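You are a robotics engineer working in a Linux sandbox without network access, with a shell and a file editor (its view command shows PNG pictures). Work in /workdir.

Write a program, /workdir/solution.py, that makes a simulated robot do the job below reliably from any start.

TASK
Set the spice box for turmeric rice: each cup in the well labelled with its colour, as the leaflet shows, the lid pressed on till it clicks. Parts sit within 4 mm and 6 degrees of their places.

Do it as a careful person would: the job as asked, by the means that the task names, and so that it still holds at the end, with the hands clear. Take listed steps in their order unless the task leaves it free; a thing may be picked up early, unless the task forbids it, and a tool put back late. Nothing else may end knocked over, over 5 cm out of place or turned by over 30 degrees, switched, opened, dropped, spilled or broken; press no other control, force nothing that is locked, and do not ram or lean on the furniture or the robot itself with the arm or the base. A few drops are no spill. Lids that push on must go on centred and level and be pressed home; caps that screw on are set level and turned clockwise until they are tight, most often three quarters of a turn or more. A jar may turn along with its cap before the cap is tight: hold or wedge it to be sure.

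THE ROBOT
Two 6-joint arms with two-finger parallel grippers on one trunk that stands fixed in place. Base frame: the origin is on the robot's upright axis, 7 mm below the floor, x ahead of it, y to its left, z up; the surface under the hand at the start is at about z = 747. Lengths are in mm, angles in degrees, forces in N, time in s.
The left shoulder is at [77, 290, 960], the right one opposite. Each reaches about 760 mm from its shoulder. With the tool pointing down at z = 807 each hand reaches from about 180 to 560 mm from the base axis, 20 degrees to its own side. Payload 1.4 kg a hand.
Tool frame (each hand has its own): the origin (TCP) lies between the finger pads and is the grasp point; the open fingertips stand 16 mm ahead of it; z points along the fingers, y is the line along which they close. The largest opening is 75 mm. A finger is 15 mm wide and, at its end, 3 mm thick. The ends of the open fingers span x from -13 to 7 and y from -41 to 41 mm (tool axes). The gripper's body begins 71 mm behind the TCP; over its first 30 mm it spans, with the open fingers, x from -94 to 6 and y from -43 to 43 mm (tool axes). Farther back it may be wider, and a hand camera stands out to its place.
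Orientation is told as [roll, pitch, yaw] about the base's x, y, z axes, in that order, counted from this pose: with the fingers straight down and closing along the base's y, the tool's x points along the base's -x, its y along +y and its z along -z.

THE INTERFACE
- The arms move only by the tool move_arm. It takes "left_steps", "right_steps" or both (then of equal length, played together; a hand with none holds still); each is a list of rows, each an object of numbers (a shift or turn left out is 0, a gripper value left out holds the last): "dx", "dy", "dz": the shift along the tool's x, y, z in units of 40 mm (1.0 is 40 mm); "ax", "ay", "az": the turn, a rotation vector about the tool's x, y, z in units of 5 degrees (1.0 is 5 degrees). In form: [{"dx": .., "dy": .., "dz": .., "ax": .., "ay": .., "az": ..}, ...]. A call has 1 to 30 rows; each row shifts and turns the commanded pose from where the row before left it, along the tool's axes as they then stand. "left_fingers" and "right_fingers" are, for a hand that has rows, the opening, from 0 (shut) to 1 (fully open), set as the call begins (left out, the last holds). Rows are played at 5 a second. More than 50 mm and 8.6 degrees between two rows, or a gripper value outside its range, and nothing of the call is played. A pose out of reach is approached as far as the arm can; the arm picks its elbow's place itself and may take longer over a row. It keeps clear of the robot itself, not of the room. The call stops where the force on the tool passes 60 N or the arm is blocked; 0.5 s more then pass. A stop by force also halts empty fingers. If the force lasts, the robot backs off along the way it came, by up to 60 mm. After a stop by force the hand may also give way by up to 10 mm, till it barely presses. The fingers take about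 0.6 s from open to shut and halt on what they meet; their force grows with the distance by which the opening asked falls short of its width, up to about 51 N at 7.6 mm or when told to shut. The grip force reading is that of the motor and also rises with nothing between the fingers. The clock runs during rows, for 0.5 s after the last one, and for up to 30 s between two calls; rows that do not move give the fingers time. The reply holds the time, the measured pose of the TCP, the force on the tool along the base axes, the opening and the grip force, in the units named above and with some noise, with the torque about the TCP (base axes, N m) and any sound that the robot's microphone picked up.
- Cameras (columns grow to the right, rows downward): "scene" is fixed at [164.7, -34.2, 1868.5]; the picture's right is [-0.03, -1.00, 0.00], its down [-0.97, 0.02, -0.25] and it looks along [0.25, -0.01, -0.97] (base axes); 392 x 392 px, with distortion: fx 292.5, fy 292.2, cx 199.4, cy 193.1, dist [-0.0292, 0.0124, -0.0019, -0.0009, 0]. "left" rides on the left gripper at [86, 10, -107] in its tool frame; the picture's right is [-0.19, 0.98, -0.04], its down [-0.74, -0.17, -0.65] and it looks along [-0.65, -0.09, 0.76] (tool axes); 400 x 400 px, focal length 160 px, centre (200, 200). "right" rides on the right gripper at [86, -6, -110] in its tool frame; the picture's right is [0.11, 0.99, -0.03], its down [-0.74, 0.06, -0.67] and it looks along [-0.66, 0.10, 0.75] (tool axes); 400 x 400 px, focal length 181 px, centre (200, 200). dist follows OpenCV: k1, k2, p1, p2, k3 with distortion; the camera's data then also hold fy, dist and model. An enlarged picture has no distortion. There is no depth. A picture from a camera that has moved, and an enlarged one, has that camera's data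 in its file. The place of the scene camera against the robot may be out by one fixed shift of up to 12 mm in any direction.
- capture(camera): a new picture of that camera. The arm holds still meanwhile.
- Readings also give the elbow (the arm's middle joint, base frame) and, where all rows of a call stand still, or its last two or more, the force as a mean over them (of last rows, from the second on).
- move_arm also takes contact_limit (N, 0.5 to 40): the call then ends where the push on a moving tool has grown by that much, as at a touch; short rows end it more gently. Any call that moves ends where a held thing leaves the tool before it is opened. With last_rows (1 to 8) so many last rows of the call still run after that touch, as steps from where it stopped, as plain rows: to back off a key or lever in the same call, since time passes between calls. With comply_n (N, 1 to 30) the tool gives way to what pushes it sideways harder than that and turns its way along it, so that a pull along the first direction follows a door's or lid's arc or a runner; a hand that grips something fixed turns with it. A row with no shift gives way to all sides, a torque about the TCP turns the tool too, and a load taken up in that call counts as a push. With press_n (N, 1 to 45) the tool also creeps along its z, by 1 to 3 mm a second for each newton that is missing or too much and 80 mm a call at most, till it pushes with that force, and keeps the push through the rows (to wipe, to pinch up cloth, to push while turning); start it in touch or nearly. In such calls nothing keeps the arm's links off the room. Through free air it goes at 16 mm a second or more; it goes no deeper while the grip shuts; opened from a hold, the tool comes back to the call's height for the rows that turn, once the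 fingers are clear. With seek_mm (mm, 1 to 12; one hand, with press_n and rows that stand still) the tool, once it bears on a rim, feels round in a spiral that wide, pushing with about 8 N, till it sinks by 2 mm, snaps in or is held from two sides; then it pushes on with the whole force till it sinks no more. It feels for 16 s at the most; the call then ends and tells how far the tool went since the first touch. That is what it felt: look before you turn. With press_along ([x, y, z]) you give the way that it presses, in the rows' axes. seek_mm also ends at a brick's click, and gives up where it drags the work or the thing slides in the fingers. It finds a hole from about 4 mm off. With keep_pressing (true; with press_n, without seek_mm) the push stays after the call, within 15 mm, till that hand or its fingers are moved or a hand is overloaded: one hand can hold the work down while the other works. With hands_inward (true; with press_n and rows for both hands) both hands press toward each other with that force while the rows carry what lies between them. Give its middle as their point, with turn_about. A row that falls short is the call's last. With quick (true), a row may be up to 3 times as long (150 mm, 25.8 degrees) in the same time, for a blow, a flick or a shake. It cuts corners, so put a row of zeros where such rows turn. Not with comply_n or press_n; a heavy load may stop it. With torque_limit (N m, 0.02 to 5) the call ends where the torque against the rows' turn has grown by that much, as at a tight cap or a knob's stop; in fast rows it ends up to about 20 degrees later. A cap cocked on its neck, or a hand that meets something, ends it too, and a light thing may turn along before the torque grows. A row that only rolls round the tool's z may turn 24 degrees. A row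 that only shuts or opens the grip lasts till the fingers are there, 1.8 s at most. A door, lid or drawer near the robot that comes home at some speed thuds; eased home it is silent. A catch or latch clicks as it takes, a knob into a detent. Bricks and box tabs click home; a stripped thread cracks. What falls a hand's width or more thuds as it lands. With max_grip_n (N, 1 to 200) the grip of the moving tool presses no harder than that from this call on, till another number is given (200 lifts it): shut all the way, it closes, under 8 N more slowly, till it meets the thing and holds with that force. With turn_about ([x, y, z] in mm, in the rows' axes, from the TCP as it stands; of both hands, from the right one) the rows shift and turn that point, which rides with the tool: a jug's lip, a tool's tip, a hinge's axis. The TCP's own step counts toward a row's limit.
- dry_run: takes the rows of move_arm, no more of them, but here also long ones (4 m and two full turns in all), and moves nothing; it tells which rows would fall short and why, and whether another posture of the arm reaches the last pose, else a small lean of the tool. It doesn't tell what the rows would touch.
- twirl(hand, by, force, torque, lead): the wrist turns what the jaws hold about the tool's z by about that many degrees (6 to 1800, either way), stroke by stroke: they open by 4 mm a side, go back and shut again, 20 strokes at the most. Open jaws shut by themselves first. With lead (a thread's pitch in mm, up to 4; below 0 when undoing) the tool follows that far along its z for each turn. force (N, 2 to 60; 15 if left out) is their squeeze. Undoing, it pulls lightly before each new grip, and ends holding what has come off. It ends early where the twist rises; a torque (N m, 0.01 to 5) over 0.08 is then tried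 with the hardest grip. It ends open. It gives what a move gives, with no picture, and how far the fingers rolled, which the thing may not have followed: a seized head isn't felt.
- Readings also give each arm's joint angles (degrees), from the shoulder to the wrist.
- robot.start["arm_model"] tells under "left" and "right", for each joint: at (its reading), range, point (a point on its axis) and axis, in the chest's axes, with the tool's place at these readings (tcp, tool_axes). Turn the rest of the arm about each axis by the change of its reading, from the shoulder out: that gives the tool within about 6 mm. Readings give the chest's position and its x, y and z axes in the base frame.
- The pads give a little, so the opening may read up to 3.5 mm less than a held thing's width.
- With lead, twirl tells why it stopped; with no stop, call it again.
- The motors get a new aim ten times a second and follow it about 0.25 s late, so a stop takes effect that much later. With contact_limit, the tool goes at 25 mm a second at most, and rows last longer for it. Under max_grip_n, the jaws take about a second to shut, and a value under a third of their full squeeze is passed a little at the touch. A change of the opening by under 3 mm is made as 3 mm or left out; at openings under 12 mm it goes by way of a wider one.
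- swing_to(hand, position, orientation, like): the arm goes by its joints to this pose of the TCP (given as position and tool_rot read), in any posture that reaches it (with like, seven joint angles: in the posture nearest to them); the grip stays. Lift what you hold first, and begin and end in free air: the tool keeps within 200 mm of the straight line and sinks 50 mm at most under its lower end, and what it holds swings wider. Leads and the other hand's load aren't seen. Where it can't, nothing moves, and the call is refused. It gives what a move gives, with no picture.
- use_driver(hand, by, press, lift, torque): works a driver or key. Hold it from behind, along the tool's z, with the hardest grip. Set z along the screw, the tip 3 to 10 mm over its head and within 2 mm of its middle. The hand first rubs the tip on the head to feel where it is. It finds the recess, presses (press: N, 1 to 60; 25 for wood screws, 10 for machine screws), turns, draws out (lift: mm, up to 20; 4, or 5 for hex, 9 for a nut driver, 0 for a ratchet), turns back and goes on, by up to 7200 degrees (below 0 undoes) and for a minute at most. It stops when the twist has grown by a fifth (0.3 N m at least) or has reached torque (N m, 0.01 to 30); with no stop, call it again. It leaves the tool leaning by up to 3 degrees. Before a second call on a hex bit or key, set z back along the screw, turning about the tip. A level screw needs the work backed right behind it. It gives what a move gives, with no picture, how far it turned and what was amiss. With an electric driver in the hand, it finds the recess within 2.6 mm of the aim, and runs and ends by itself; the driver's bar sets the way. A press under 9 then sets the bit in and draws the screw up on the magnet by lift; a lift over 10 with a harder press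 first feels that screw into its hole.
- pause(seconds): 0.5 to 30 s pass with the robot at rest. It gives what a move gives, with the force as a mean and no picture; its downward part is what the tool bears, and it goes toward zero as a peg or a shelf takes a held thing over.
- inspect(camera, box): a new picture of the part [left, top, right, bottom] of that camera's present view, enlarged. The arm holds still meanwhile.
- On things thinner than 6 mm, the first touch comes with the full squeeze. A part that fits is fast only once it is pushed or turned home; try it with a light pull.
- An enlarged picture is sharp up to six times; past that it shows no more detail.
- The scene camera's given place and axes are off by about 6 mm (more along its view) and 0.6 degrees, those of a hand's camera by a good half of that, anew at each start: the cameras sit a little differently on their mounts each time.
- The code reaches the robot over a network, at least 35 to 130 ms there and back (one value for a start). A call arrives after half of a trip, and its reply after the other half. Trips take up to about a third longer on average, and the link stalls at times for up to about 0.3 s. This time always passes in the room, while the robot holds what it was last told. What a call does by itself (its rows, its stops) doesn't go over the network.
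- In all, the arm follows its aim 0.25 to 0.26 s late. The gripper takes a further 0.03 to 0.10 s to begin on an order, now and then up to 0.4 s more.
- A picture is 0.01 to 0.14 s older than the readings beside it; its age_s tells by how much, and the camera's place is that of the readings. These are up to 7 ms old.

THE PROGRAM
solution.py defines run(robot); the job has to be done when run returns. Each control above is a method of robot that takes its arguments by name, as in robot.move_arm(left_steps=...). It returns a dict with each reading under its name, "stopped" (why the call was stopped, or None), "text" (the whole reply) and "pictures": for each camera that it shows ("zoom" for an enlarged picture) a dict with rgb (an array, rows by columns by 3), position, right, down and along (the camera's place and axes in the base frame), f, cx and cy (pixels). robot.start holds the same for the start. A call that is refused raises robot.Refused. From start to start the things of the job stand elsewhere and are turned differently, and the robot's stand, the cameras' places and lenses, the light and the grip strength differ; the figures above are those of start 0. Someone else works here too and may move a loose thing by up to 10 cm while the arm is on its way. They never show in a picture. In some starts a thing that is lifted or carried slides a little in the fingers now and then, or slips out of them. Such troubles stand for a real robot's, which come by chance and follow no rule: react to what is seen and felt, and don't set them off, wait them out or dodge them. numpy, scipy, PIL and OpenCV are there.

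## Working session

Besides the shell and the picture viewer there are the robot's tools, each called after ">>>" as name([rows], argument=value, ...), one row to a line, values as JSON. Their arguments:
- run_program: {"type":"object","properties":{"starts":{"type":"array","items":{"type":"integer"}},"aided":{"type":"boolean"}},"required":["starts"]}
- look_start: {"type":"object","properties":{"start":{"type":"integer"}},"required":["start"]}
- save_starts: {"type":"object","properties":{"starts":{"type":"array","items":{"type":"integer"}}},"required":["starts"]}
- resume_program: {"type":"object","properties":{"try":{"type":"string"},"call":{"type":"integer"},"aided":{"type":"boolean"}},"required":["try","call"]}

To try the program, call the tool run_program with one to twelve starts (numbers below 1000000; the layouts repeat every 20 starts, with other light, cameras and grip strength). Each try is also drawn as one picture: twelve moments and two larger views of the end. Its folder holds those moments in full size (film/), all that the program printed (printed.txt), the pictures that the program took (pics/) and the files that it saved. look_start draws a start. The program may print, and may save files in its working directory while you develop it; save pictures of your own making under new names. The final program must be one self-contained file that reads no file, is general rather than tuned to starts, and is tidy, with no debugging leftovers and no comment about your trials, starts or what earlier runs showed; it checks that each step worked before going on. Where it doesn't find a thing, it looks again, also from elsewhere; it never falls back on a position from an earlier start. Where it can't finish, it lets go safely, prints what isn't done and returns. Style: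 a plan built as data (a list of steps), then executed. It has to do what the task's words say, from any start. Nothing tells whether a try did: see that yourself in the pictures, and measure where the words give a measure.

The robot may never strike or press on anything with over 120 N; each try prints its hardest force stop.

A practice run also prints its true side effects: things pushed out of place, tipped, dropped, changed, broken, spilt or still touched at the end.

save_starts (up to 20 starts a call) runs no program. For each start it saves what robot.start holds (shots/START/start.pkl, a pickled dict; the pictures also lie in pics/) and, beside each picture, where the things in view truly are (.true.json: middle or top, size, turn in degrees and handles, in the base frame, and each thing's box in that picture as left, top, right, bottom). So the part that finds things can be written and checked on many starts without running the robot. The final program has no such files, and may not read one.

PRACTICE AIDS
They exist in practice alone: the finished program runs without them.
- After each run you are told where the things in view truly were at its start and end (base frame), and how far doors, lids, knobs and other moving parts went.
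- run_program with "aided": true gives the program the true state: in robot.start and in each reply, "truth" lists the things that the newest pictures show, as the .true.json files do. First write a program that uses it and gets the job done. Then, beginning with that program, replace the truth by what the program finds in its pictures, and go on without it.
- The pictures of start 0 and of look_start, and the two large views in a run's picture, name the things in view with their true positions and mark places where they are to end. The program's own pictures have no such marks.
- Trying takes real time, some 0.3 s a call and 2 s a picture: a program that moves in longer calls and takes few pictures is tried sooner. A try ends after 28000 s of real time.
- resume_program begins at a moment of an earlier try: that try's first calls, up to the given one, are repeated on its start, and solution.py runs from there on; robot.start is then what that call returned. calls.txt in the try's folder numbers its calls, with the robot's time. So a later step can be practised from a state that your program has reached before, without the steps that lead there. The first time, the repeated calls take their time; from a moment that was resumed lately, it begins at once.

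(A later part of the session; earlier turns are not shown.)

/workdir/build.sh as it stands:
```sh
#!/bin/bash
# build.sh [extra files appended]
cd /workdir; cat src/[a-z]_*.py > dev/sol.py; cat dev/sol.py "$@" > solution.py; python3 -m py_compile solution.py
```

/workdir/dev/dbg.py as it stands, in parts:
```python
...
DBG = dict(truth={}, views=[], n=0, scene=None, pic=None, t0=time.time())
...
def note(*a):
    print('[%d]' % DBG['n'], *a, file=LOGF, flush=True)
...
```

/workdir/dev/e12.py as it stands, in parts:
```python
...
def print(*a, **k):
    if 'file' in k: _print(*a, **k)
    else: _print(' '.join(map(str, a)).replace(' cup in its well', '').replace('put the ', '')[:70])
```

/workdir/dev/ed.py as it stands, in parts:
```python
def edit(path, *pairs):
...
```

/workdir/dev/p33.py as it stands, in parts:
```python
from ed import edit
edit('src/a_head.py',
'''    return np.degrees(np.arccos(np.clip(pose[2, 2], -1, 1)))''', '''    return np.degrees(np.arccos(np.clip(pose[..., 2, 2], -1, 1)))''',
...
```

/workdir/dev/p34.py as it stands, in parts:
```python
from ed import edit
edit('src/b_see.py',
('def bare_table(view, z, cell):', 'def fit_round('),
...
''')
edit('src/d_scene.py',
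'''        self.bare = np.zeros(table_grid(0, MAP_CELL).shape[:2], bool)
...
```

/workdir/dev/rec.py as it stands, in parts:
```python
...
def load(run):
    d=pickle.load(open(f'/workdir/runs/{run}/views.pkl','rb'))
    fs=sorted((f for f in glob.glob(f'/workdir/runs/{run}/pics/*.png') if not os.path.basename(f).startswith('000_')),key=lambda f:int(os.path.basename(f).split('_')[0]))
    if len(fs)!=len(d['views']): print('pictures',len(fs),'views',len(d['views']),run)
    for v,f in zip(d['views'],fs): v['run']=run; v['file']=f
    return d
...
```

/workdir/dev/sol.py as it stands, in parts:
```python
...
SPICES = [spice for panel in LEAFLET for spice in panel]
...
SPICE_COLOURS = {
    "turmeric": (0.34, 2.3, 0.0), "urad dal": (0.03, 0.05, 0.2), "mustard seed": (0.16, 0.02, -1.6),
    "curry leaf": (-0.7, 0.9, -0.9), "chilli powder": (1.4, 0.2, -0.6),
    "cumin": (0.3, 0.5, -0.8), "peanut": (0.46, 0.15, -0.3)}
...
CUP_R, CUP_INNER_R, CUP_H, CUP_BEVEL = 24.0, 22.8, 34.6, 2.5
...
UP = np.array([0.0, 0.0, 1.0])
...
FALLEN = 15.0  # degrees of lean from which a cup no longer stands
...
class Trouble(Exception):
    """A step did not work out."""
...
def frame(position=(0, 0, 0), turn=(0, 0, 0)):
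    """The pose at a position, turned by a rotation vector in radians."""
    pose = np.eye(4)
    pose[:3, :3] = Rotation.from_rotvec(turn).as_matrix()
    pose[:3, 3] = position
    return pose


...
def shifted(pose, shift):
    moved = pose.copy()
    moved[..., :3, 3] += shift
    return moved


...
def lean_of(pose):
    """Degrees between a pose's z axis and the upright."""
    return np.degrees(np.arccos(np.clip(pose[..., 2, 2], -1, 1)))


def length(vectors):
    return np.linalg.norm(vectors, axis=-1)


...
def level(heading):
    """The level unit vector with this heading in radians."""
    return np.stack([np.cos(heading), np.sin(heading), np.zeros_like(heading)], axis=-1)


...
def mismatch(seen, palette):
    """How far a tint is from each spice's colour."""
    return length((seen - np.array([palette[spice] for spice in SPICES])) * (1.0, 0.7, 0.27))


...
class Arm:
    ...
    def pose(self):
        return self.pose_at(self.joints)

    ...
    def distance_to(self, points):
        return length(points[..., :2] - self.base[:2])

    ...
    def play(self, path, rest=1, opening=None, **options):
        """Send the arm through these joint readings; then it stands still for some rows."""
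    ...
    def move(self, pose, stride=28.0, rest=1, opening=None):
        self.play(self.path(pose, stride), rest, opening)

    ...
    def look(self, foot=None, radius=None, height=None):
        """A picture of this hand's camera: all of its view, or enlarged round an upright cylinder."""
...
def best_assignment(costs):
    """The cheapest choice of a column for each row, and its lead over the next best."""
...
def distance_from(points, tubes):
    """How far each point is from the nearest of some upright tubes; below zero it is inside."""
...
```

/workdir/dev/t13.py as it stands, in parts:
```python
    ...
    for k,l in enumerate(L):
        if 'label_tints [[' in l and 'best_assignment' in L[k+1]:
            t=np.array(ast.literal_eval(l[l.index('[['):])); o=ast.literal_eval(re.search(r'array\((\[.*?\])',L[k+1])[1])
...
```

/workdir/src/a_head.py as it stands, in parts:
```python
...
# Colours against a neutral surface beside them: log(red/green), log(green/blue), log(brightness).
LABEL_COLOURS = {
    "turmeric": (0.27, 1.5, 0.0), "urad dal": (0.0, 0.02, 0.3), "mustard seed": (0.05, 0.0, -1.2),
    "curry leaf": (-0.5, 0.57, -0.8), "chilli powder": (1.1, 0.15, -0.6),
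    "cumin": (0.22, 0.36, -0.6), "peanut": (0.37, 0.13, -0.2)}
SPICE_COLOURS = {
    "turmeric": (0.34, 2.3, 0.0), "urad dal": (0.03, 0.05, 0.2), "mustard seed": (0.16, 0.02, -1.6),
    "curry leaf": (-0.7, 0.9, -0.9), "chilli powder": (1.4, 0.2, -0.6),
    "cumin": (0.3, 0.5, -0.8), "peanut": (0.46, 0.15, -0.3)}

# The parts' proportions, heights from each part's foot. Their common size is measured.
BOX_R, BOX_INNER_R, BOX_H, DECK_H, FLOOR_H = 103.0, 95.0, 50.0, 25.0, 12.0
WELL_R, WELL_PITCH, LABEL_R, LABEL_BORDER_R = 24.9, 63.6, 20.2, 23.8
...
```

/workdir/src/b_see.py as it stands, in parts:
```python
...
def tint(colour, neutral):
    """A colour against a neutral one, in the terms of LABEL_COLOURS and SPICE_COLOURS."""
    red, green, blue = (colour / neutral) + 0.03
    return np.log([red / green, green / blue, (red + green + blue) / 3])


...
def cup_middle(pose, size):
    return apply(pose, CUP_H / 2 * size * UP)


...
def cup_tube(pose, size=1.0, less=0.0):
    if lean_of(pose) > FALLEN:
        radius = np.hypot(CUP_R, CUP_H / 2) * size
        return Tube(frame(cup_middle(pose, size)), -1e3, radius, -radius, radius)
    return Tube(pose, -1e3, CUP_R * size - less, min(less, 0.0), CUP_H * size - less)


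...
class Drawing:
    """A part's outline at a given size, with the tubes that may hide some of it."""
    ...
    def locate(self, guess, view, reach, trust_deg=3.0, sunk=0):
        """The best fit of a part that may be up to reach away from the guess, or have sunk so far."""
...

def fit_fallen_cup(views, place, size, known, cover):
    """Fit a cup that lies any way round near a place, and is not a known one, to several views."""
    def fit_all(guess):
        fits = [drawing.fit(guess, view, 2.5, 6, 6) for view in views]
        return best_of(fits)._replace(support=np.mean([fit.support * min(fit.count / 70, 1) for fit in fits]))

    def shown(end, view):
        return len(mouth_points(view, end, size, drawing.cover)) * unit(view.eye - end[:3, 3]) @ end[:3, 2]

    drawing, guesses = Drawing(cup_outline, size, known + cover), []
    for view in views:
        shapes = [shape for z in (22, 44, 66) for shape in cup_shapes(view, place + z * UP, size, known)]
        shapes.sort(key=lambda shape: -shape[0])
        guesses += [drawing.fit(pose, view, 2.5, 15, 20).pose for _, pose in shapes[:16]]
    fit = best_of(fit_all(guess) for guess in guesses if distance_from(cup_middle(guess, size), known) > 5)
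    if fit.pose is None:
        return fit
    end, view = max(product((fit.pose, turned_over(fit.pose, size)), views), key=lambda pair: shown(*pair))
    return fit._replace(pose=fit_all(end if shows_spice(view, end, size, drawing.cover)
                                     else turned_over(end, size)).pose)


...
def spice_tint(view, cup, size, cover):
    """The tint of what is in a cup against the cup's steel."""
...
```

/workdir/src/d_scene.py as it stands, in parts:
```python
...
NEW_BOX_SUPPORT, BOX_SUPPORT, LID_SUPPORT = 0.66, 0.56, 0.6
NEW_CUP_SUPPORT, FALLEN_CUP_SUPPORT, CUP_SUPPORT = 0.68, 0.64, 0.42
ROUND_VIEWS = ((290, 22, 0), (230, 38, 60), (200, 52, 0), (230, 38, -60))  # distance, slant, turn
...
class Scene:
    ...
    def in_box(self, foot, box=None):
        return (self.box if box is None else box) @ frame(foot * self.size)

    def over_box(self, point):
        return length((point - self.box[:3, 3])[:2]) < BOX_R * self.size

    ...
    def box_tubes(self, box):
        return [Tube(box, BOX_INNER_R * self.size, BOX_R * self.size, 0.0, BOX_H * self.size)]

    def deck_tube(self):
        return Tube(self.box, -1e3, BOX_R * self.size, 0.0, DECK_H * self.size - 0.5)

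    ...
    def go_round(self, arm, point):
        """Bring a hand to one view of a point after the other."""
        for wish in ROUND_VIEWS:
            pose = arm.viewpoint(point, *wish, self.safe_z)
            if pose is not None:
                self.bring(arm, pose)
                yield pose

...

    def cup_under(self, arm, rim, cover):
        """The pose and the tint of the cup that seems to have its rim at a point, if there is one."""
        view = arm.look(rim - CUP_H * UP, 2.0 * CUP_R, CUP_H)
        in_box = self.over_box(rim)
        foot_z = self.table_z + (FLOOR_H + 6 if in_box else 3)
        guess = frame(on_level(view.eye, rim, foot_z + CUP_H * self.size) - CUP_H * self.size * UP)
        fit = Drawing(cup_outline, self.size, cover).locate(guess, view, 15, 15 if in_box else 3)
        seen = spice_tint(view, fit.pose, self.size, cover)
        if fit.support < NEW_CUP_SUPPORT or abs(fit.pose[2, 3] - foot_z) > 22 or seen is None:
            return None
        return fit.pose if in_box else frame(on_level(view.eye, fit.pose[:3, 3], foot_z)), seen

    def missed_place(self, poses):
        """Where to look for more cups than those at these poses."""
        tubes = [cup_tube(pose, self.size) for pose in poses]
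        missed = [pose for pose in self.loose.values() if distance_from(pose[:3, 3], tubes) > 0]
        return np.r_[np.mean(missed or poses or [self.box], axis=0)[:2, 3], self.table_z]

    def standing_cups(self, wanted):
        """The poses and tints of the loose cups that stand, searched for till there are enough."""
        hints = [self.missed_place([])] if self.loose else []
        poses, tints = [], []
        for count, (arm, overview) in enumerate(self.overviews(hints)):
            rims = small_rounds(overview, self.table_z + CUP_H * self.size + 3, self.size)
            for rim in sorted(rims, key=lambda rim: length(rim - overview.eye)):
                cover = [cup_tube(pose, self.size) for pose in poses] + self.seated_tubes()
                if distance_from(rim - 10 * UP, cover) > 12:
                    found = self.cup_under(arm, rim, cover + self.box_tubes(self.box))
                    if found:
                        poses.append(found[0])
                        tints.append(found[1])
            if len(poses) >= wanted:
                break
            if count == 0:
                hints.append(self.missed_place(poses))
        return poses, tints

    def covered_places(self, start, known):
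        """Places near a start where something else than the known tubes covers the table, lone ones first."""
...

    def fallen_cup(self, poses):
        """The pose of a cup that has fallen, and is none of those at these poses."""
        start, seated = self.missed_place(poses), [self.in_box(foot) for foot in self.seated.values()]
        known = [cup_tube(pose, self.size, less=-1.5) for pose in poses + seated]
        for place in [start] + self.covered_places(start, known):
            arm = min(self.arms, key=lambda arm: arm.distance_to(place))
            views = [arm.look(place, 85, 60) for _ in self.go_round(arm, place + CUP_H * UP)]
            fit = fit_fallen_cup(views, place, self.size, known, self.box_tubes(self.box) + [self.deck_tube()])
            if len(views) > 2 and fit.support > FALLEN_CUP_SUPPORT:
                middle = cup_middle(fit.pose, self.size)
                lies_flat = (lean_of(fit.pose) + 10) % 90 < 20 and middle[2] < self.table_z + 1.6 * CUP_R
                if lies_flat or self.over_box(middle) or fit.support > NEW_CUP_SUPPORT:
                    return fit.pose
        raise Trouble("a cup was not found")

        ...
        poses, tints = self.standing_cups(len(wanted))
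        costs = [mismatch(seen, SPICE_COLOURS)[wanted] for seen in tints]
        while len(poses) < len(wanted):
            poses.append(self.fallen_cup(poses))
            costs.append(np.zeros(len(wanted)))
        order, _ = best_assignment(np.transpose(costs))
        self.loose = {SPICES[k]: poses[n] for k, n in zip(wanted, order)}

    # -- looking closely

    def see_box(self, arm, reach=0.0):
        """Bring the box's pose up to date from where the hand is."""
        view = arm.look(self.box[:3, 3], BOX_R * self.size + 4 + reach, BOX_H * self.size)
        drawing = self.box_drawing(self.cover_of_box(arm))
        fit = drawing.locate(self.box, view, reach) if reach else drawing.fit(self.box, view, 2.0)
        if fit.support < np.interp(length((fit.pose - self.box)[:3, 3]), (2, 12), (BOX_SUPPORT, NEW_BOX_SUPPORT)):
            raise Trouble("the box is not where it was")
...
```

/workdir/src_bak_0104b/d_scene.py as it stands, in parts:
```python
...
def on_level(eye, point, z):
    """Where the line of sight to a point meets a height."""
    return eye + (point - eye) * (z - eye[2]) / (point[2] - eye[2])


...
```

```bash
cd /workdir && cat dev/t21.py; cat dev/ed.py; cat dev/dbg.py; cat dev/e12.py; ls dev; nproc
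```

```text
from rec import *
D=[]
for run in sorted(glob.glob('/workdir/runs/01[4-9]*')+glob.glob('/workdir/runs/02[013-9]*')):
    if not os.path.exists(run+'/views.pkl'): continue
    for v in load(os.path.basename(run))['views']:
        if 'cup_under' in v['who'] and v['fits'] and v['truth']:
            f=bestfit(v)
            if f['support']<.68: continue
            C=[(length(np.subtract(x['centre'],cup_middle(f['pose'],v['size']))),n[:-4],x['tilt']) for n,x in v['truth'].items() if n.endswith(' cup')]
            if not C or min(C)[0]>28 or min(C)[2]>10: continue
            view=mkview(v);cup=f['pose'];size=v['size'];t=spice_tint(view,cup,size,[Tube(*c) for c in f['cover']])
            if t is None: print('none',v['run'],v['n'],min(C)); continue
            mouth,k=mouth_points(view,cup,size,()),view.focal/view.local(cup[:3,3])[2]
            fine,coarse=(view.colours(mouth,mm*k)+4 for mm in (.35,1.3))
            D.append((v['run'],v['n'],min(C)[1],t,np.median(np.abs(np.log(fine.sum(1)/coarse.sum(1)))),fine.mean(0)-4))
pickle.dump(D,open('/tmp/tints.pkl','wb'))
for s in SPICES:
    X=np.array([np.r_[d[3],np.log(d[4])] for d in D if d[2]==s]);print(s[:5],len(X),X.min(0),np.median(X,0),X.max(0),X.std(0))
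print([(d[0],d[2],d[3].round(2),d[5].round()) for d in D if SPICES[mismatch(d[3],SPICE_COLOURS).argmin()]!=d[2]][:6])
def edit(path, *pairs):
    s=open('/workdir/'+path).read()
    for old,new in zip(pairs[::2],pairs[1::2]):
        if isinstance(old,tuple):
            a=s.index(old[0]); b=s.index(old[1],a+1) if old[1] else len(s)
            s=s[:a]+new+s[b:]
        else:
            assert s.count(old)==1,(s.count(old),old)
            s=s.replace(old,new)
    open('/workdir/'+path,'w').write(s)


# ================================================================ DEBUG ADD-ON
import pickle, time, traceback, os, sys
np.set_printoptions(suppress=True, precision=2, linewidth=200)
DBG = dict(truth={}, views=[], n=0, scene=None, pic=None, t0=time.time())
LOGF = open('log.txt', 'w')
def note(*a):
    print('[%d]' % DBG['n'], *a, file=LOGF, flush=True)
class Spy:
    def __init__(s, robot):
        s._r = robot; s.start = robot.start; s.Refused = robot.Refused; s._t(robot.start)
    def _t(s, r):
        t = r.get('truth')
        if t:
            t = t['things'] if isinstance(t, dict) else t
            for x in t:
                x.setdefault('tilt', 0); x.setdefault('yaw', 0)
                o = DBG['truth'].get(x['name'])
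                if o and (np.abs(np.subtract(o['centre'], x['centre'])).max() > 1.5 or abs(o['tilt']-x['tilt'])>1):
                    note('      TRUTH', x['name'], x['centre'], 'tilt', x['tilt'], 'yaw', x['yaw'])
                    DBG['truth'][x['name']] = x
                elif not o: DBG['truth'][x['name']] = x
            DBG['now'] = {x['name']: x for x in t}
    def __getattr__(s, name):
        f = getattr(s._r, name)
        def call(**k):
            r = f(**k); DBG['n'] += 1
            if r.get('pictures'): s._t(r)
            odd = [l for l in r['text'].split('\n') if not l.startswith(('left_', 'right_', 'chest', 'left joints', 'right joints', 'time'))]
            if name not in ('capture', 'inspect') and (odd or r.get('stopped')): note('   REPLY', name, r.get('stopped'), odd)
            return r
        return call
_vi = View.__init__
def _view(s, picture, camera, tool, opening):
    _vi(s, picture, camera, tool, opening); s.n = DBG['n']
    sc = DBG['scene']
    s.rec = dict(n=s.n, pic={k: v for k, v in picture.items() if k != 'rgb'}, camera=camera, tool=tool, opening=opening, truth=DBG.get('now'), fits=[], size=sc.size, table_z=sc.table_z, who=[f.name for f in traceback.extract_stack()[-7:-2] if f.name != 'wrapped_'])
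    DBG['views'].append(s.rec)
View.__init__ = _view
_fit = Drawing.fit
def _f(s, guess, view, *a, **k):
    f = _fit(s, guess, view, *a, **k); o = s.outline
    view.rec['fits'].append(dict(kind=getattr(o, 'func', o).__name__, feet=getattr(o, 'keywords', {}).get('feet'), size=s.size, cover=[tuple(t) for t in s.cover], guess=guess, args=(a, k), pose=f.pose, support=f.support, count=f.count))
    return f
Drawing.fit = _f
def lastfit():
    v = DBG['views'][-1]
    if not v['fits']: return ''
    f = max([f for f in v['fits'] if f['kind'] == v['fits'][-1]['kind']], key=lambda f: f['support'])
    return '%s sup %.2f/%d at %s lean %.1f' % (f['kind'][:3], f['support'], f['count'], f['pose'][:3, 3].round(1), lean_of(f['pose']))
def brief(x):
    if isinstance(x, Arm): return x.name
    if isinstance(x, np.ndarray): return str(x[:3, 3].round(1)) if x.shape == (4, 4) else (str(x.round(2)) if x.size < 10 else 'arr')
    if isinstance(x, (float, np.floating)): return '%.2f' % x
    if isinstance(x, (str, int, bool)) or x is None: return str(x)
    if isinstance(x, (tuple, list)) and len(x) < 9 and not (x and isinstance(x[0], (Tube, Sighting))): return '(' + ', '.join(brief(y) for y in x) + ')'
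    return '.'
def watch(owner, name, after=None, before=False):
    g = globals()
    if (name not in g if owner is None else not hasattr(owner, name)): return
    f = g[name] if owner is None else getattr(owner, name)
    def wrapped_(*a, **k):
        if before: note('>>', name, *[brief(x) for x in a])
        try: r = f(*a, **k)
        except Trouble as t:
            note('  !!', name, t, lastfit()); raise
        if after: note('  ', name, after(r, *a))
        return r
    if owner is None: g[name] = wrapped_
    else: setattr(owner, name, wrapped_)
DBG['plays'] = []
_pl = Arm.play
def _p(s, *a, **k):
    try: _pl(s, *a, **k)
    finally: DBG['plays'].append(dict(n=DBG['n'], arm=s.name, aim=backward(shifted(s.aim, -s.base)), joints=s.joints, goal=s.goal, trim=s.trim, force=s.force, who=[f.name for f in traceback.extract_stack()[-7:-1] if f.name != 'wrapped_'], offsets=s.offsets, base=s.base))
Arm.play = _p
_si = Scene.__init__
def _s(s, robot): DBG['scene'] = s; _si(s, robot)
Scene.__init__ = _s
def tpos(n):
    t = DBG['truth'].get(n); return np.r_[t['centre'][:2], t['foot_top_z'][0]] if t else np.full(3, np.nan)
RING = ["chilli powder", "curry leaf", "peanut", "cumin", "mustard seed", "urad dal"]
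def ringok(s):
    a = [np.arctan2(s.well_of[k][1], s.well_of[k][0]) for k in RING]
    return 'RING_OK' if np.allclose(wrapped(np.diff(a)), np.pi / 3) and not s.well_of['turmeric'][:2].any() else 'RING_BAD'
for n in ('fit_box_near', 'see_box', 'see_cup', 'see_lid'): watch(Scene, n, lambda r, *a: lastfit())
watch(Scene, 'find_box', lambda r, s: (s.box[:3, 3], tpos('spice box')), True)
watch(Scene, 'read_labels', lambda r, s: ringok(s), True)
watch(Scene, 'find_lid', lambda r, s: (lastfit(), s.lid[:3, 3] - tpos('spice box lid')), True)
watch(Scene, 'find_cups', lambda r, s: ' '.join('%s %s' % (k[:4], (p[:3, 3] - np.nan_to_num(tpos(k + ' cup'))).round()) for k, p in s.loose.items()), True)
watch(None, 'calibrate', lambda r, arms, *a: 'box %s dia %.1f (true %s) misfit %.2f ' % (r[0][:3, 3], r[1] * 206, DBG['truth'].get('spice box', {}).get('size'), r[2]) + ' '.join(str(np.degrees(x.offsets)) + str(x.mount_error[:3, 3]) for x in arms))
watch(None, 'best_assignment', lambda r, c: (r[0], 'lead %.2f' % r[1], np.array(c)[np.arange(len(c)), r[0]]))
watch(None, 'spice_tint', lambda r, *a: (r, lastfit()))
watch(None, 'small_rounds', lambda r, *a: len(r))
watch(None, 'wooden_rounds', lambda r, *a: r)
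for n in ('pinch', 'seat_cup', 'set_down', 'slide_box', 'steer_in', 'press_home', 'let_go', 'place_cup', 'fit_lid', 'lid_is_home', 'check_cups', 'recover', 'set_down_mouth_up', 'take_fallen_cup'): watch(None, n, lambda r, *a: 'done ' + brief(r), True)
watch(None, 'offset_from_seat', lambda r, sc, arm, *a: '%s  lag %s' % (r, (arm.target - arm.pose)[:3, 3].round(1)))
watch(None, 'best_route', lambda r, *a: brief(r))
watch(Arm, 'settle', lambda r, s, p, *a: '%s err %s rot %s' % (s.name, (s.pose - p)[:3, 3], np.degrees(turn_between(p, s.pose))))
watch(Arm, 'shut', lambda r, s, *a: (s.opening, 'size', round(DBG['scene'].size * 48, 1)))
watch(Arm, 'push', lambda r, s, *a: (a, s.force, (s.pose - s.target)[:3, 3], np.degrees(turn_between(s.target, s.pose))))
watch(None, 'see_held', lambda r, arm, *a: 'top in tool %s lean %.1f' % (apply(arm.held, CUP_H * DBG['scene'].size * UP), lean_of(arm.pose @ arm.held)))
watch(None, 'is_seated', lambda r, sc, arm, sp: (sp, r, (sc.seated[sp] - sc.well_of[sp]) if r else brief(inverse(sc.in_box(sc.well_of[sp])) @ sc.loose[sp])))
watch(None, 'lid_is_home', lambda r, sc: brief(inverse(sc.in_box(LID_SEAT)) @ sc.lid))
watch(None, 'label_tints', lambda r, *a: None if r is None else np.round(r, 2).tolist())
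watch(None, 'plan_pull', lambda r, *a: brief(r))
watch(None, 'fit_fallen_cup', lambda r, v, p, size, *a: '%d views at %s: sup %.2f ' % (len(v), p.round(), r.support) + ('' if r.pose is None else 'middle %s lean %.0f' % (cup_middle(r.pose, size).round(), lean_of(r.pose))))
watch(None, 'grip_on_fallen', lambda r, *a: brief(r))
if 'PLAN' in globals():
    def _re(a):
        if isinstance(a, partial): return partial(_re(a.func), **a.keywords)
        return getattr(Scene, a.__name__, None) or globals()[a.__name__]
    PLAN = [Step(s.what, _re(s.action)) for s in PLAN]
if 'run' in globals(): _run = run
def run(robot):
    try: _run(Spy(robot))
    except Exception:
        note(traceback.format_exc()); print(traceback.format_exc()[-600:])
    note('END real %.0f s' % (time.time() - DBG['t0']))
    pickle.dump(dict(views=DBG['views'], truth=DBG['truth'], plays=DBG['plays']), open('views.pkl', 'wb'))

_hover = hover_over_seat
DROPS = dict(done=set())
def hover_over_seat(scene, arm, foot, heading, see, heights):
    rng = DROPS.setdefault('rng', np.random.default_rng(int(abs(scene.box[0, 3]) * 100)))
    which = DROPS.setdefault('which', {SPICES[0], SPICES[rng.integers(1, 4)], SPICES[rng.integers(4, 7)], 'lid'})
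    name = scene.in_hand
    if name == next(s for s in SPICES if s not in which) and name not in DROPS['done']:
        DROPS['done'].add(name)
        spot = frame((200, arm.outward * rng.uniform(-60, 120), scene.table_z)); st = stance_to_put(arm, spot, 60, scene.obstacles(but=name))
        if st.cost < np.inf:
            set_down(scene, spot, st.heading, see); scene.loose[name] = shifted(spot, (85, 0, 0)); raise Trouble('near bar')
    if name in which and name not in DROPS['done']:
        DROPS['done'].add(name)
        if name == SPICES[0]:
            p = min((q[:3, 3] for n, q in scene.loose.items() if n != name), key=arm.distance_to) + rng.uniform(20, 42) * level(rng.uniform(0, 7))
        elif name == 'lid':
            p = scene.box[:3, 3] + rng.uniform(20, 170) * unit((scene.lid - scene.box)[:3, 3])
        else:
            p = scene.box[:3, 3] + rng.uniform(40, 120) * level(arm.heading_to(scene.box[:3, 3]) + np.pi + rng.uniform(-1.3, 1.3))
        scene.bring(arm, carrying(arm, frame(np.r_[p[:2], scene.table_z + (80 if name == 'lid' else 72) * scene.size]), arm.heading_to(p)))
        arm.play([], 4, 75.0, max_grip_n=200); arm.move(shifted(arm.target, 40 * UP)); arm.play([], 3, 0.0)
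        arm.look(); t = DBG['truth'].get(name + ' cup' if name != 'lid' else 'spice box lid', {})
        note('DROPPED', name, t.get('centre'), t.get('tilt')); print('DROP', name, t.get('tilt'))
        raise Trouble('test')
    _hover(scene, arm, foot, heading, see, heights)
_print = print
def print(*a, **k):
    if 'file' in k: _print(*a, **k)
    else: _print(' '.join(map(str, a)).replace(' cup in its well', '').replace('put the ', '')[:70])
F
L
base.py
cal1.pkl
cal1.py
chk.py
dbg.py
e1.py
e10.py
e11.py
e12.py
e2.py
e3.py
e4.py
e5.py
e6.py
e7.py
e8.py
e9.py
ed.py
geo.py
kin0.py
kin1.py
leaf.py
p30.py
p31.py
p32.py
p33.py
p34.py
rec.py
sol.py
sumry.py
t1.py
t10.py
t11.py
t12.py
t13.py
t14.py
t15.py
t16.py
t16b.py
t17.py
t18.py
t19.py
t2.py
t20.py
t21.py
t3.py
t4.py
t5.py
t6.py
t7.py
t8.py
t9.py
2
```

```bash
cd /workdir/dev && cat rec.py; cat > t22.py <<'E'
from rec import *
import itertools
D=pickle.load(open('/tmp/tints.pkl','rb'))
print(len(D))
def feat(t,g,k):
    t=np.array(t,float)
    return np.r_[k*np.tanh(t[:2]/k),t[2],np.log(g+0.02)]
for k in (100,1.5,1.2):
  for wg in (0,0.2,0.3,0.4):
    F={s:np.array([feat(d[3],d[4],k) for d in D if d[2]==s]) for s in SPICES}
    P=np.array([np.median(F[s],0) for s in SPICES])
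    W=np.array([1,.7,.27,wg])
    wrong=0;marg=[]
    for i,s in enumerate(SPICES):
        c=length((F[s][:,None]-P)*W); wrong+=(c.argmin(1)!=i).sum()
        marg+=list(np.delete(c,i,1).min(1)-c[:,i])
    # pairwise swap leads within a run
    leads=[]
    for run in set(d[0] for d in D):
        R=[d for d in D if d[0]==run]
        C=[length((feat(d[3],d[4],k)-P)*W) for d in R];I=[SPICES.index(d[2]) for d in R]
        for a,b in itertools.combinations(range(len(R)),2):
            if I[a]!=I[b]: leads.append((C[a][I[b]]+C[b][I[a]]-C[a][I[a]]-C[b][I[b]],R[a][2],R[b][2]))
    leads.sort()
    print(k,wg,'wrong',wrong,'marg',np.percentile(marg,[0,1,5,50]).round(2),'swap',[(round(l[0],2),l[1][:3],l[2][:3]) for l in leads[:3]])
for s in SPICES:
    G=np.array([d[4] for d in D if d[2]==s]);print(s,len(G),np.percentile(G,[0,2,25,50,75,98,100]).round(3).tolist())
E
python3 t22.py
```

```text
import sys,glob,pickle,os
sys.path.insert(0,'/workdir/dev')
from sol import *
import sol
from PIL import Image, ImageDraw
np.set_printoptions(suppress=True,precision=2,linewidth=200)
def load(run):
    d=pickle.load(open(f'/workdir/runs/{run}/views.pkl','rb'))
    fs=sorted((f for f in glob.glob(f'/workdir/runs/{run}/pics/*.png') if not os.path.basename(f).startswith('000_')),key=lambda f:int(os.path.basename(f).split('_')[0]))
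    if len(fs)!=len(d['views']): print('pictures',len(fs),'views',len(d['views']),run)
    for v,f in zip(d['views'],fs): v['run']=run; v['file']=f
    return d
def mkview(v):
    f=v['file']
    return View(dict(v['pic'],rgb=np.array(Image.open(f).convert('RGB'))),v['camera'],v['tool'],v['opening'])
def drawing(f):
    o=getattr(sol,f['kind'])
    if f['feet'] is not None: o=partial(o,feet=f['feet'])
    return Drawing(o,f['size'],[Tube(*t) for t in f['cover']])
def bestfit(v): return max([f for f in v['fits'] if f['kind']==v['fits'][-1]['kind']],key=lambda f:f['support'])
def overlay(view,D=None,pose=None,text='',S=500):
    g=min(3.0,200/np.percentile(view.rgb,98))
    im=Image.fromarray(np.clip(view.rgb*g,0,255).astype(np.uint8)).resize((S,S),Image.BICUBIC);k=S/view.size;dr=ImageDraw.Draw(im)
    if D is not None:
        m=D.matches(pose,view,.35)
        for p,r in zip(view.project(m[:,:3])*k,m):
            ok=abs(r[6])<max(D.spare_pixels*r[8],D.spare_mm*length(r[3:6])) and r[7]>.25
            dr.rectangle([p[0]-.6,p[1]-.6,p[0]+.6,p[1]+.6],fill=(0,255,0) if ok else (255,0,255))
    dr.text((3,3),text,fill=(255,255,0));return im
def sheet(ims,n,out='/tmp/m.png'):
    S=ims[0].size[0];W=Image.new('RGB',(S*min(n,len(ims)),S*((len(ims)+n-1)//n)))
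    for i,im in enumerate(ims): W.paste(im,((i%n)*S,(i//n)*S))
    W.save(out)
if __name__=='__main__':
    ims=[];n=int(sys.argv[1]);S=int(sys.argv[2])
    for a in sys.argv[3:]:
        if 'start' in a: V={v['n']:v for v in load(a)['views']};continue
        v=V[int(a)];view=mkview(v)
        if v['fits']:
            f=bestfit(v);ims.append(overlay(view,drawing(f),f['pose'],'%s %s %.2f'%(v['run'],a,f['support']),S))
        else: ims.append(overlay(view,text=v['run']+' '+a,S=S))
    sheet(ims,n)
1027
100 0 wrong 6 marg [-0.32  0.13  0.18  0.41] swap [(np.float64(0.15), 'pea', 'cum'), (np.float64(0.15), 'pea', 'cum'), (np.float64(0.16), 'cum', 'pea')]
100 0.2 wrong 6 marg [-0.22  0.13  0.17  0.4 ] swap [(np.float64(0.15), 'pea', 'cum'), (np.float64(0.16), 'pea', 'cum'), (np.float64(0.17), 'cum', 'pea')]
100 0.3 wrong 6 marg [-0.21  0.09  0.17  0.4 ] swap [(np.float64(0.16), 'pea', 'cum'), (np.float64(0.16), 'pea', 'cum'), (np.float64(0.17), 'cum', 'pea')]
100 0.4 wrong 2 marg [-0.21  0.06  0.17  0.39] swap [(np.float64(0.18), 'pea', 'cum'), (np.float64(0.18), 'pea', 'cum'), (np.float64(0.18), 'ura', 'cum')]
1.5 0 wrong 2 marg [-0.2   0.13  0.17  0.39] swap [(np.float64(0.13), 'pea', 'cum'), (np.float64(0.13), 'pea', 'cum'), (np.float64(0.14), 'cum', 'pea')]
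1.5 0.2 wrong 2 marg [-0.2   0.13  0.17  0.39] swap [(np.float64(0.14), 'pea', 'cum'), (np.float64(0.14), 'pea', 'cum'), (np.float64(0.15), 'cum', 'pea')]
1.5 0.3 wrong 2 marg [-0.2   0.1   0.17  0.39] swap [(np.float64(0.15), 'pea', 'cum'), (np.float64(0.15), 'pea', 'cum'), (np.float64(0.16), 'cum', 'pea')]
1.5 0.4 wrong 2 marg [-0.2   0.07  0.17  0.38] swap [(np.float64(0.16), 'pea', 'cum'), (np.float64(0.16), 'pea', 'cum'), (np.float64(0.17), 'cum', 'pea')]
1.2 0 wrong 2 marg [-0.2   0.13  0.17  0.37] swap [(np.float64(0.12), 'pea', 'cum'), (np.float64(0.12), 'pea', 'cum'), (np.float64(0.13), 'cum', 'pea')]
1.2 0.2 wrong 2 marg [-0.2   0.12  0.16  0.37] swap [(np.float64(0.13), 'pea', 'cum'), (np.float64(0.13), 'pea', 'cum'), (np.float64(0.14), 'cum', 'pea')]
1.2 0.3 wrong 2 marg [-0.2   0.1   0.16  0.38] swap [(np.float64(0.14), 'pea', 'cum'), (np.float64(0.14), 'pea', 'cum'), (np.float64(0.15), 'cum', 'pea')]
1.2 0.4 wrong 2 marg [-0.2   0.07  0.17  0.38] swap [(np.float64(0.15), 'pea', 'cum'), (np.float64(0.15), 'pea', 'cum'), (np.float64(0.16), 'cum', 'pea')]
turmeric 82 [0.005, 0.005, 0.006, 0.007, 0.008, 0.011, 0.013]
urad dal 127 [0.069, 0.076, 0.088, 0.102, 0.128, 0.155, 0.164]
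mustard seed 140 [0.081, 0.112, 0.153, 0.169, 0.193, 0.268, 0.274]
curry leaf 153 [0.033, 0.034, 0.04, 0.043, 0.047, 0.057, 0.058]
chilli powder 161 [0.007, 0.008, 0.011, 0.012, 0.013, 0.016, 0.019]
cumin 175 [0.048, 0.054, 0.099, 0.113, 0.125, 0.139, 0.155]
peanut 189 [0.071, 0.079, 0.088, 0.094, 0.101, 0.112, 0.117]
```

```bash
cd /workdir/dev && cat > t23.py <<'E'
from rec import *
D=pickle.load(open('/tmp/tints.pkl','rb'))
for d in D:
    m=mismatch(d[3],SPICE_COLOURS)
    if SPICES[m.argmin()]!=d[2]: print(d[0],d[1],d[2],'->',SPICES[m.argmin()],d[3].round(2),round(d[4],3),d[5].round())
for s in SPICES:
    X=np.array([d[3] for d in D if d[2]==s]);print(s,np.percentile(X,[0,2,50,98,100],axis=0).T.round(2).tolist())
E
python3 t23.py; grep -h "best_assignment" ../runs/022*/log.txt | awk '{print}' | grep -o "lead [0-9.]*" | sort | head -12 | tr '\n' ' '
```

```text
019_start103 40 turmeric -> cumin [ 0.31  1.1  -0.04] 0.007 [147. 100.  28.]
020_start103 40 turmeric -> cumin [ 0.32  1.11 -0.05] 0.007 [148. 101.  28.]
021_start103 40 turmeric -> cumin [ 0.32  1.12 -0.04] 0.008 [148. 101.  28.]
023_start103 40 turmeric -> cumin [ 0.33  1.11 -0.05] 0.008 [148. 101.  28.]
024_start101 1107 cumin -> urad dal [-0.01  0.24 -0.15] 0.103 [46. 32. 17.]
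026_start113 1298 cumin -> peanut [ 0.43  0.45 -0.06] 0.127 [69. 52. 27.]
turmeric [[0.21, 0.21, 0.32, 0.54, 0.55], [1.1, 1.11, 2.2, 3.98, 4.02], [-0.32, -0.3, -0.02, 0.74, 0.86]]
urad dal [[0.01, 0.02, 0.03, 0.15, 0.2], [-0.03, 0.01, 0.06, 0.08, 0.09], [-0.06, -0.01, 0.27, 0.83, 0.87]]
mustard seed [[0.13, 0.13, 0.15, 0.26, 0.33], [-0.09, -0.03, 0.03, 0.07, 0.1], [-2.15, -1.99, -1.57, -1.33, -1.03]]
curry leaf [[-0.81, -0.8, -0.68, -0.53, -0.52], [0.73, 0.74, 0.82, 1.13, 1.17], [-1.27, -1.21, -0.97, -0.64, -0.42]]
chilli powder [[1.19, 1.21, 1.32, 1.6, 1.62], [-0.44, -0.39, 0.36, 0.84, 1.19], [-0.93, -0.89, -0.61, -0.26, 0.24]]
cumin [[-0.01, 0.25, 0.28, 0.36, 0.43], [0.24, 0.35, 0.52, 0.6, 0.6], [-1.21, -1.14, -0.74, -0.64, -0.06]]
peanut [[0.39, 0.4, 0.44, 0.52, 0.53], [0.03, 0.03, 0.18, 0.28, 0.29], [-0.63, -0.56, -0.28, -0.1, -0.1]]
lead 0.28 lead 0.28 lead 0.31 lead 0.32 lead 0.32 lead 0.35 lead 0.35 lead 0.35 lead 0.36 lead 0.37 lead 0.38 lead 0.39 
```

```bash
cd /workdir/dev && python3 - <<'E'
from ed import edit
edit('src/a_head.py',
('LABEL_COLOURS = {','# The parts\' proportions'),
'''LABEL_COLOURS = {
    "turmeric": (0.27, 1.2, 0.0), "urad dal": (0.0, 0.02, 0.3), "mustard seed": (0.05, 0.0, -1.2),
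    "curry leaf": (-0.5, 0.57, -0.8), "chilli powder": (1.1, 0.15, -0.6),
    "cumin": (0.22, 0.36, -0.6), "peanut": (0.37, 0.13, -0.2)}
SPICE_COLOURS = {
    "turmeric": (0.33, 1.2, 0.0), "urad dal": (0.03, 0.06, 0.3), "mustard seed": (0.15, 0.03, -1.6),
    "curry leaf": (-0.7, 0.85, -0.95), "chilli powder": (1.2, 0.3, -0.6),
    "cumin": (0.28, 0.5, -0.8), "peanut": (0.45, 0.17, -0.3)}
PUREST_HUE = 1.2  # beyond this the weaker colour channel is too dark to be measured

''')
edit('src/b_see.py',
"    return np.log([red / green, green / blue, (red + green + blue) / 3])",
"    return np.minimum(np.log([red / green, green / blue, (red + green + blue) / 3]), PUREST_HUE)")
E
cd ..; ./build.sh; cd dev; cat > t24.py <<'E'
from rec import *
import itertools,re
D=pickle.load(open('/tmp/tints.pkl','rb'))
leads=[]
for run in set(d[0] for d in D):
    R=[d for d in D if d[0]==run]
    C=[mismatch(np.minimum(d[3],1.2),SPICE_COLOURS) for d in R];I=[SPICES.index(d[2]) for d in R]
    for a,b in itertools.combinations(range(len(R)),2):
        if I[a]!=I[b]: leads.append((round(float(C[a][I[b]]+C[b][I[a]]-C[a][I[a]]-C[b][I[b]]),2),*sorted([R[a][2][:3],R[b][2][:3]])))
leads.sort(); seen=set()
for l in leads:
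    if l[1:] not in seen and len(seen)<6: seen.add(l[1:]); print(l)
L=[];T={s:[] for s in SPICES}
for f in glob.glob('/workdir/runs/0[12]*/log.txt'):
    for line in open(f):
        if 'label_tints [[' in line:
            t=np.minimum(np.array(eval(line.split('label_tints')[1])),1.2)
            o,lead=best_assignment(np.array([mismatch(x,LABEL_COLOURS) for x in t]))
            n=[SPICES[k][:3] for k in o]; i=n.index('cum'); L.append((round(lead,2),'-'.join(n[i:6]+n[:i]+n[6:])))
            for k,x in zip(o,t): T[SPICES[k]].append(x)
print(len(L),sorted(L)[:5],set(l[1] for l in L))
for s in SPICES: print(s,np.percentile(T[s],[0,50,100],axis=0).T.round(2).tolist())
E
python3 t24.py
```

```text
(0.14, 'cum', 'pea')
(0.2, 'cum', 'ura')
(0.41, 'cum', 'mus')
(0.47, 'mus', 'pea')
(0.58, 'pea', 'ura')
(0.59, 'mus', 'ura')
67 [(np.float64(0.24), 'cum-mus-ura-chi-cur-pea-tur'), (np.float64(0.26), 'cum-mus-ura-chi-cur-pea-tur'), (np.float64(0.26), 'cum-mus-ura-chi-cur-pea-tur'), (np.float64(0.26), 'cum-mus-ura-chi-cur-pea-tur'), (np.float64(0.27), 'cum-mus-ura-chi-cur-pea-tur')] {'cum-mus-ura-chi-cur-pea-tur'}
turmeric [[0.22, 0.28, 0.33], [0.84, 1.2, 1.2], [-0.19, 0.07, 0.2]]
urad dal [[-0.02, 0.0, 0.02], [-0.01, 0.02, 0.04], [-0.14, 0.22, 0.58]]
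mustard seed [[-0.01, 0.04, 0.13], [-0.09, -0.01, 0.06], [-1.49, -1.09, -0.82]]
curry leaf [[-0.62, -0.49, -0.38], [0.4, 0.55, 0.78], [-1.34, -0.85, -0.5]]
chilli powder [[0.77, 1.09, 1.2], [-0.16, 0.03, 0.65], [-1.06, -0.77, -0.28]]
cumin [[0.17, 0.22, 0.28], [0.2, 0.32, 0.45], [-0.95, -0.44, -0.21]]
peanut [[0.32, 0.37, 0.42], [0.03, 0.1, 0.21], [-0.51, -0.28, 0.22]]
```

```bash
cd /workdir/dev && python3 - <<'E'
from ed import edit
edit('src/d_scene.py',
('    def cup_under(self','    def missed_place'),
'''    def cup_under(self, arm, rim, cover):
        """The pose and the tint of the cup that seems to have its rim at a point, if there is one."""
        view = arm.look(rim - CUP_H * UP, 2.0 * CUP_R, CUP_H)
        foot = rim - CUP_H * self.size * UP
        fit = Drawing(cup_outline, self.size, cover).locate(frame(foot), view, 15)
        seen = spice_tint(view, fit.pose, self.size, cover)
        if fit.support < NEW_CUP_SUPPORT or abs(fit.pose[2, 3] - foot[2]) > 22 or seen is None:
            return None
        return frame(on_level(view.eye, fit.pose[:3, 3], foot[2])), seen

''',
'''        """The poses and tints of the loose cups that stand, searched for till there are enough."""''',
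'''        """The poses and tints of the cups that stand on the table, searched for till there are enough."""''',
"                if distance_from(rim - 10 * UP, cover) > 12:",
"                if distance_from(rim - 10 * UP, cover) > 12 and not self.over_box(rim):",
('    def fallen_cup(self','    # -- looking closely'),
'''    def stray_cup(self, poses):
        """The pose of a cup that is none of those at these poses, and its tint if it stands.

        It may lie any way round, on the table or in the box.
        """
        start, seated = self.missed_place(poses), [self.in_box(foot) for foot in self.seated.values()]
        known = [cup_tube(pose, self.size, less=-1.5) for pose in poses + seated]
        cover = self.box_tubes(self.box) + [self.deck_tube()]
        for place in [start] + self.covered_places(start, known):
            arm = min(self.arms, key=lambda arm: arm.distance_to(place))
            views = [arm.look(place, 85, 60) for _ in self.go_round(arm, place + CUP_H * UP)]
            cup, support, _ = fit_stray_cup(views, place, self.size, known, cover)
            if len(views) > 2 and support > STRAY_CUP_SUPPORT:
                middle = cup_middle(cup, self.size)
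                lies_flat = (lean_of(cup) + 10) % 90 < 20 and middle[2] < self.table_z + 1.6 * CUP_R
                if lies_flat or self.over_box(middle) or support > NEW_CUP_SUPPORT:
                    stands = lean_of(cup) <= FALLEN
                    return cup, spice_tint(views[0], cup, self.size, known + cover) if stands else None
        raise Trouble("a cup was not found")

    def find_cups(self):
        """Find and tell apart all the cups that are not yet seated; a fallen one is the one left over."""
        wanted = [k for k, spice in enumerate(SPICES) if spice not in self.seated]
        cups = self.standing_cups(len(wanted))
        while len(cups) < len(wanted):
            cups.append(self.stray_cup([pose for pose, _ in cups]))
        costs = [np.zeros(len(SPICES)) if seen is None else mismatch(seen, SPICE_COLOURS) for _, seen in cups]
        order, _ = best_assignment(np.transpose(costs)[wanted])
        self.loose = {SPICES[k]: cups[n][0] for k, n in zip(wanted, order)}

''',
"        return poses, tints\n","        return list(zip(poses, tints))\n",
"NEW_CUP_SUPPORT, FALLEN_CUP_SUPPORT, CUP_SUPPORT","NEW_CUP_SUPPORT, STRAY_CUP_SUPPORT, CUP_SUPPORT")
edit('src/b_see.py','def fit_fallen_cup','def fit_stray_cup')
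E
cd ..; sed -i 's/fit_fallen_cup/fit_stray_cup/g' dev/dbg.py dev/F dev/t16*.py; cat dev/F
cat > dev/e13.py <<'E'

_steer, _isseated = steer_in, is_seated
DROPS = dict(done=set())
def steer_in(scene, arm, foot, see, depth):
    rng = DROPS.setdefault('rng', np.random.default_rng(int(abs(scene.box[0, 3]) * 100)))
    which = DROPS.setdefault('which', [SPICES[k] for k in rng.permutation(7)[:4]])
    name = scene.in_hand
    if name in which[:3] and name not in DROPS['done']:
        DROPS['done'].add(name); k = which.index(name)
        arm.move(shifted(arm.target, (0, 15, 35)[k] * UP + (0, 3, 8)[k] * level(rng.uniform(0, 7))), 6.0)
        arm.play([], 4, arm.opening + 6, max_grip_n=200); arm.move(shifted(arm.target, 50 * UP), 6.0); arm.play([], 3, 0.0)
        arm.look(); t = DBG['truth'].get(name + ' cup', {})
        note('DROPPED', name, t.get('centre'), t.get('tilt')); print('DROP', name, k, t.get('tilt'))
        raise Trouble('test')
    _steer(scene, arm, foot, see, depth)
def is_seated(scene, arm, spice):
    if spice == DROPS['which'][3] and spice not in DROPS['done']:
        DROPS['done'].add(spice); scene.loose[spice] = scene.in_box(scene.well_of[spice]); note('DROPPED no', spice); raise Trouble('test seated')
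    return _isseated(scene, arm, spice)
_print = print
def print(*a, **k):
    if 'file' in k: _print(*a, **k)
    else: _print(' '.join(map(str, a)).replace(' cup in its well', '').replace('put the ', '')[:70])
E
./build.sh dev/dbg.py dev/e13.py
```

```text
#!/bin/bash
grep -E "DROPPED|!!|fit_fallen|grip_on_fallen|best_assign" /workdir/runs/$1/log.txt | grep -vE "!! (place_cup|take_fallen|find_cups|seat_cup|fit_lid)|pinch the cup is" | awk '/fit_fallen/{split($0,a,"sup "); if (a[2]+0<0.615) next} {print}' | sed -E 's/ +/ /g; s/fit_stray_cup//; s/the fingers did not get round the part/FINGERS/; s/the cup is not where it was/LOST/; s/array//g; s/best_assignment//' | cut -c1-100 | sed -n "$2"
```

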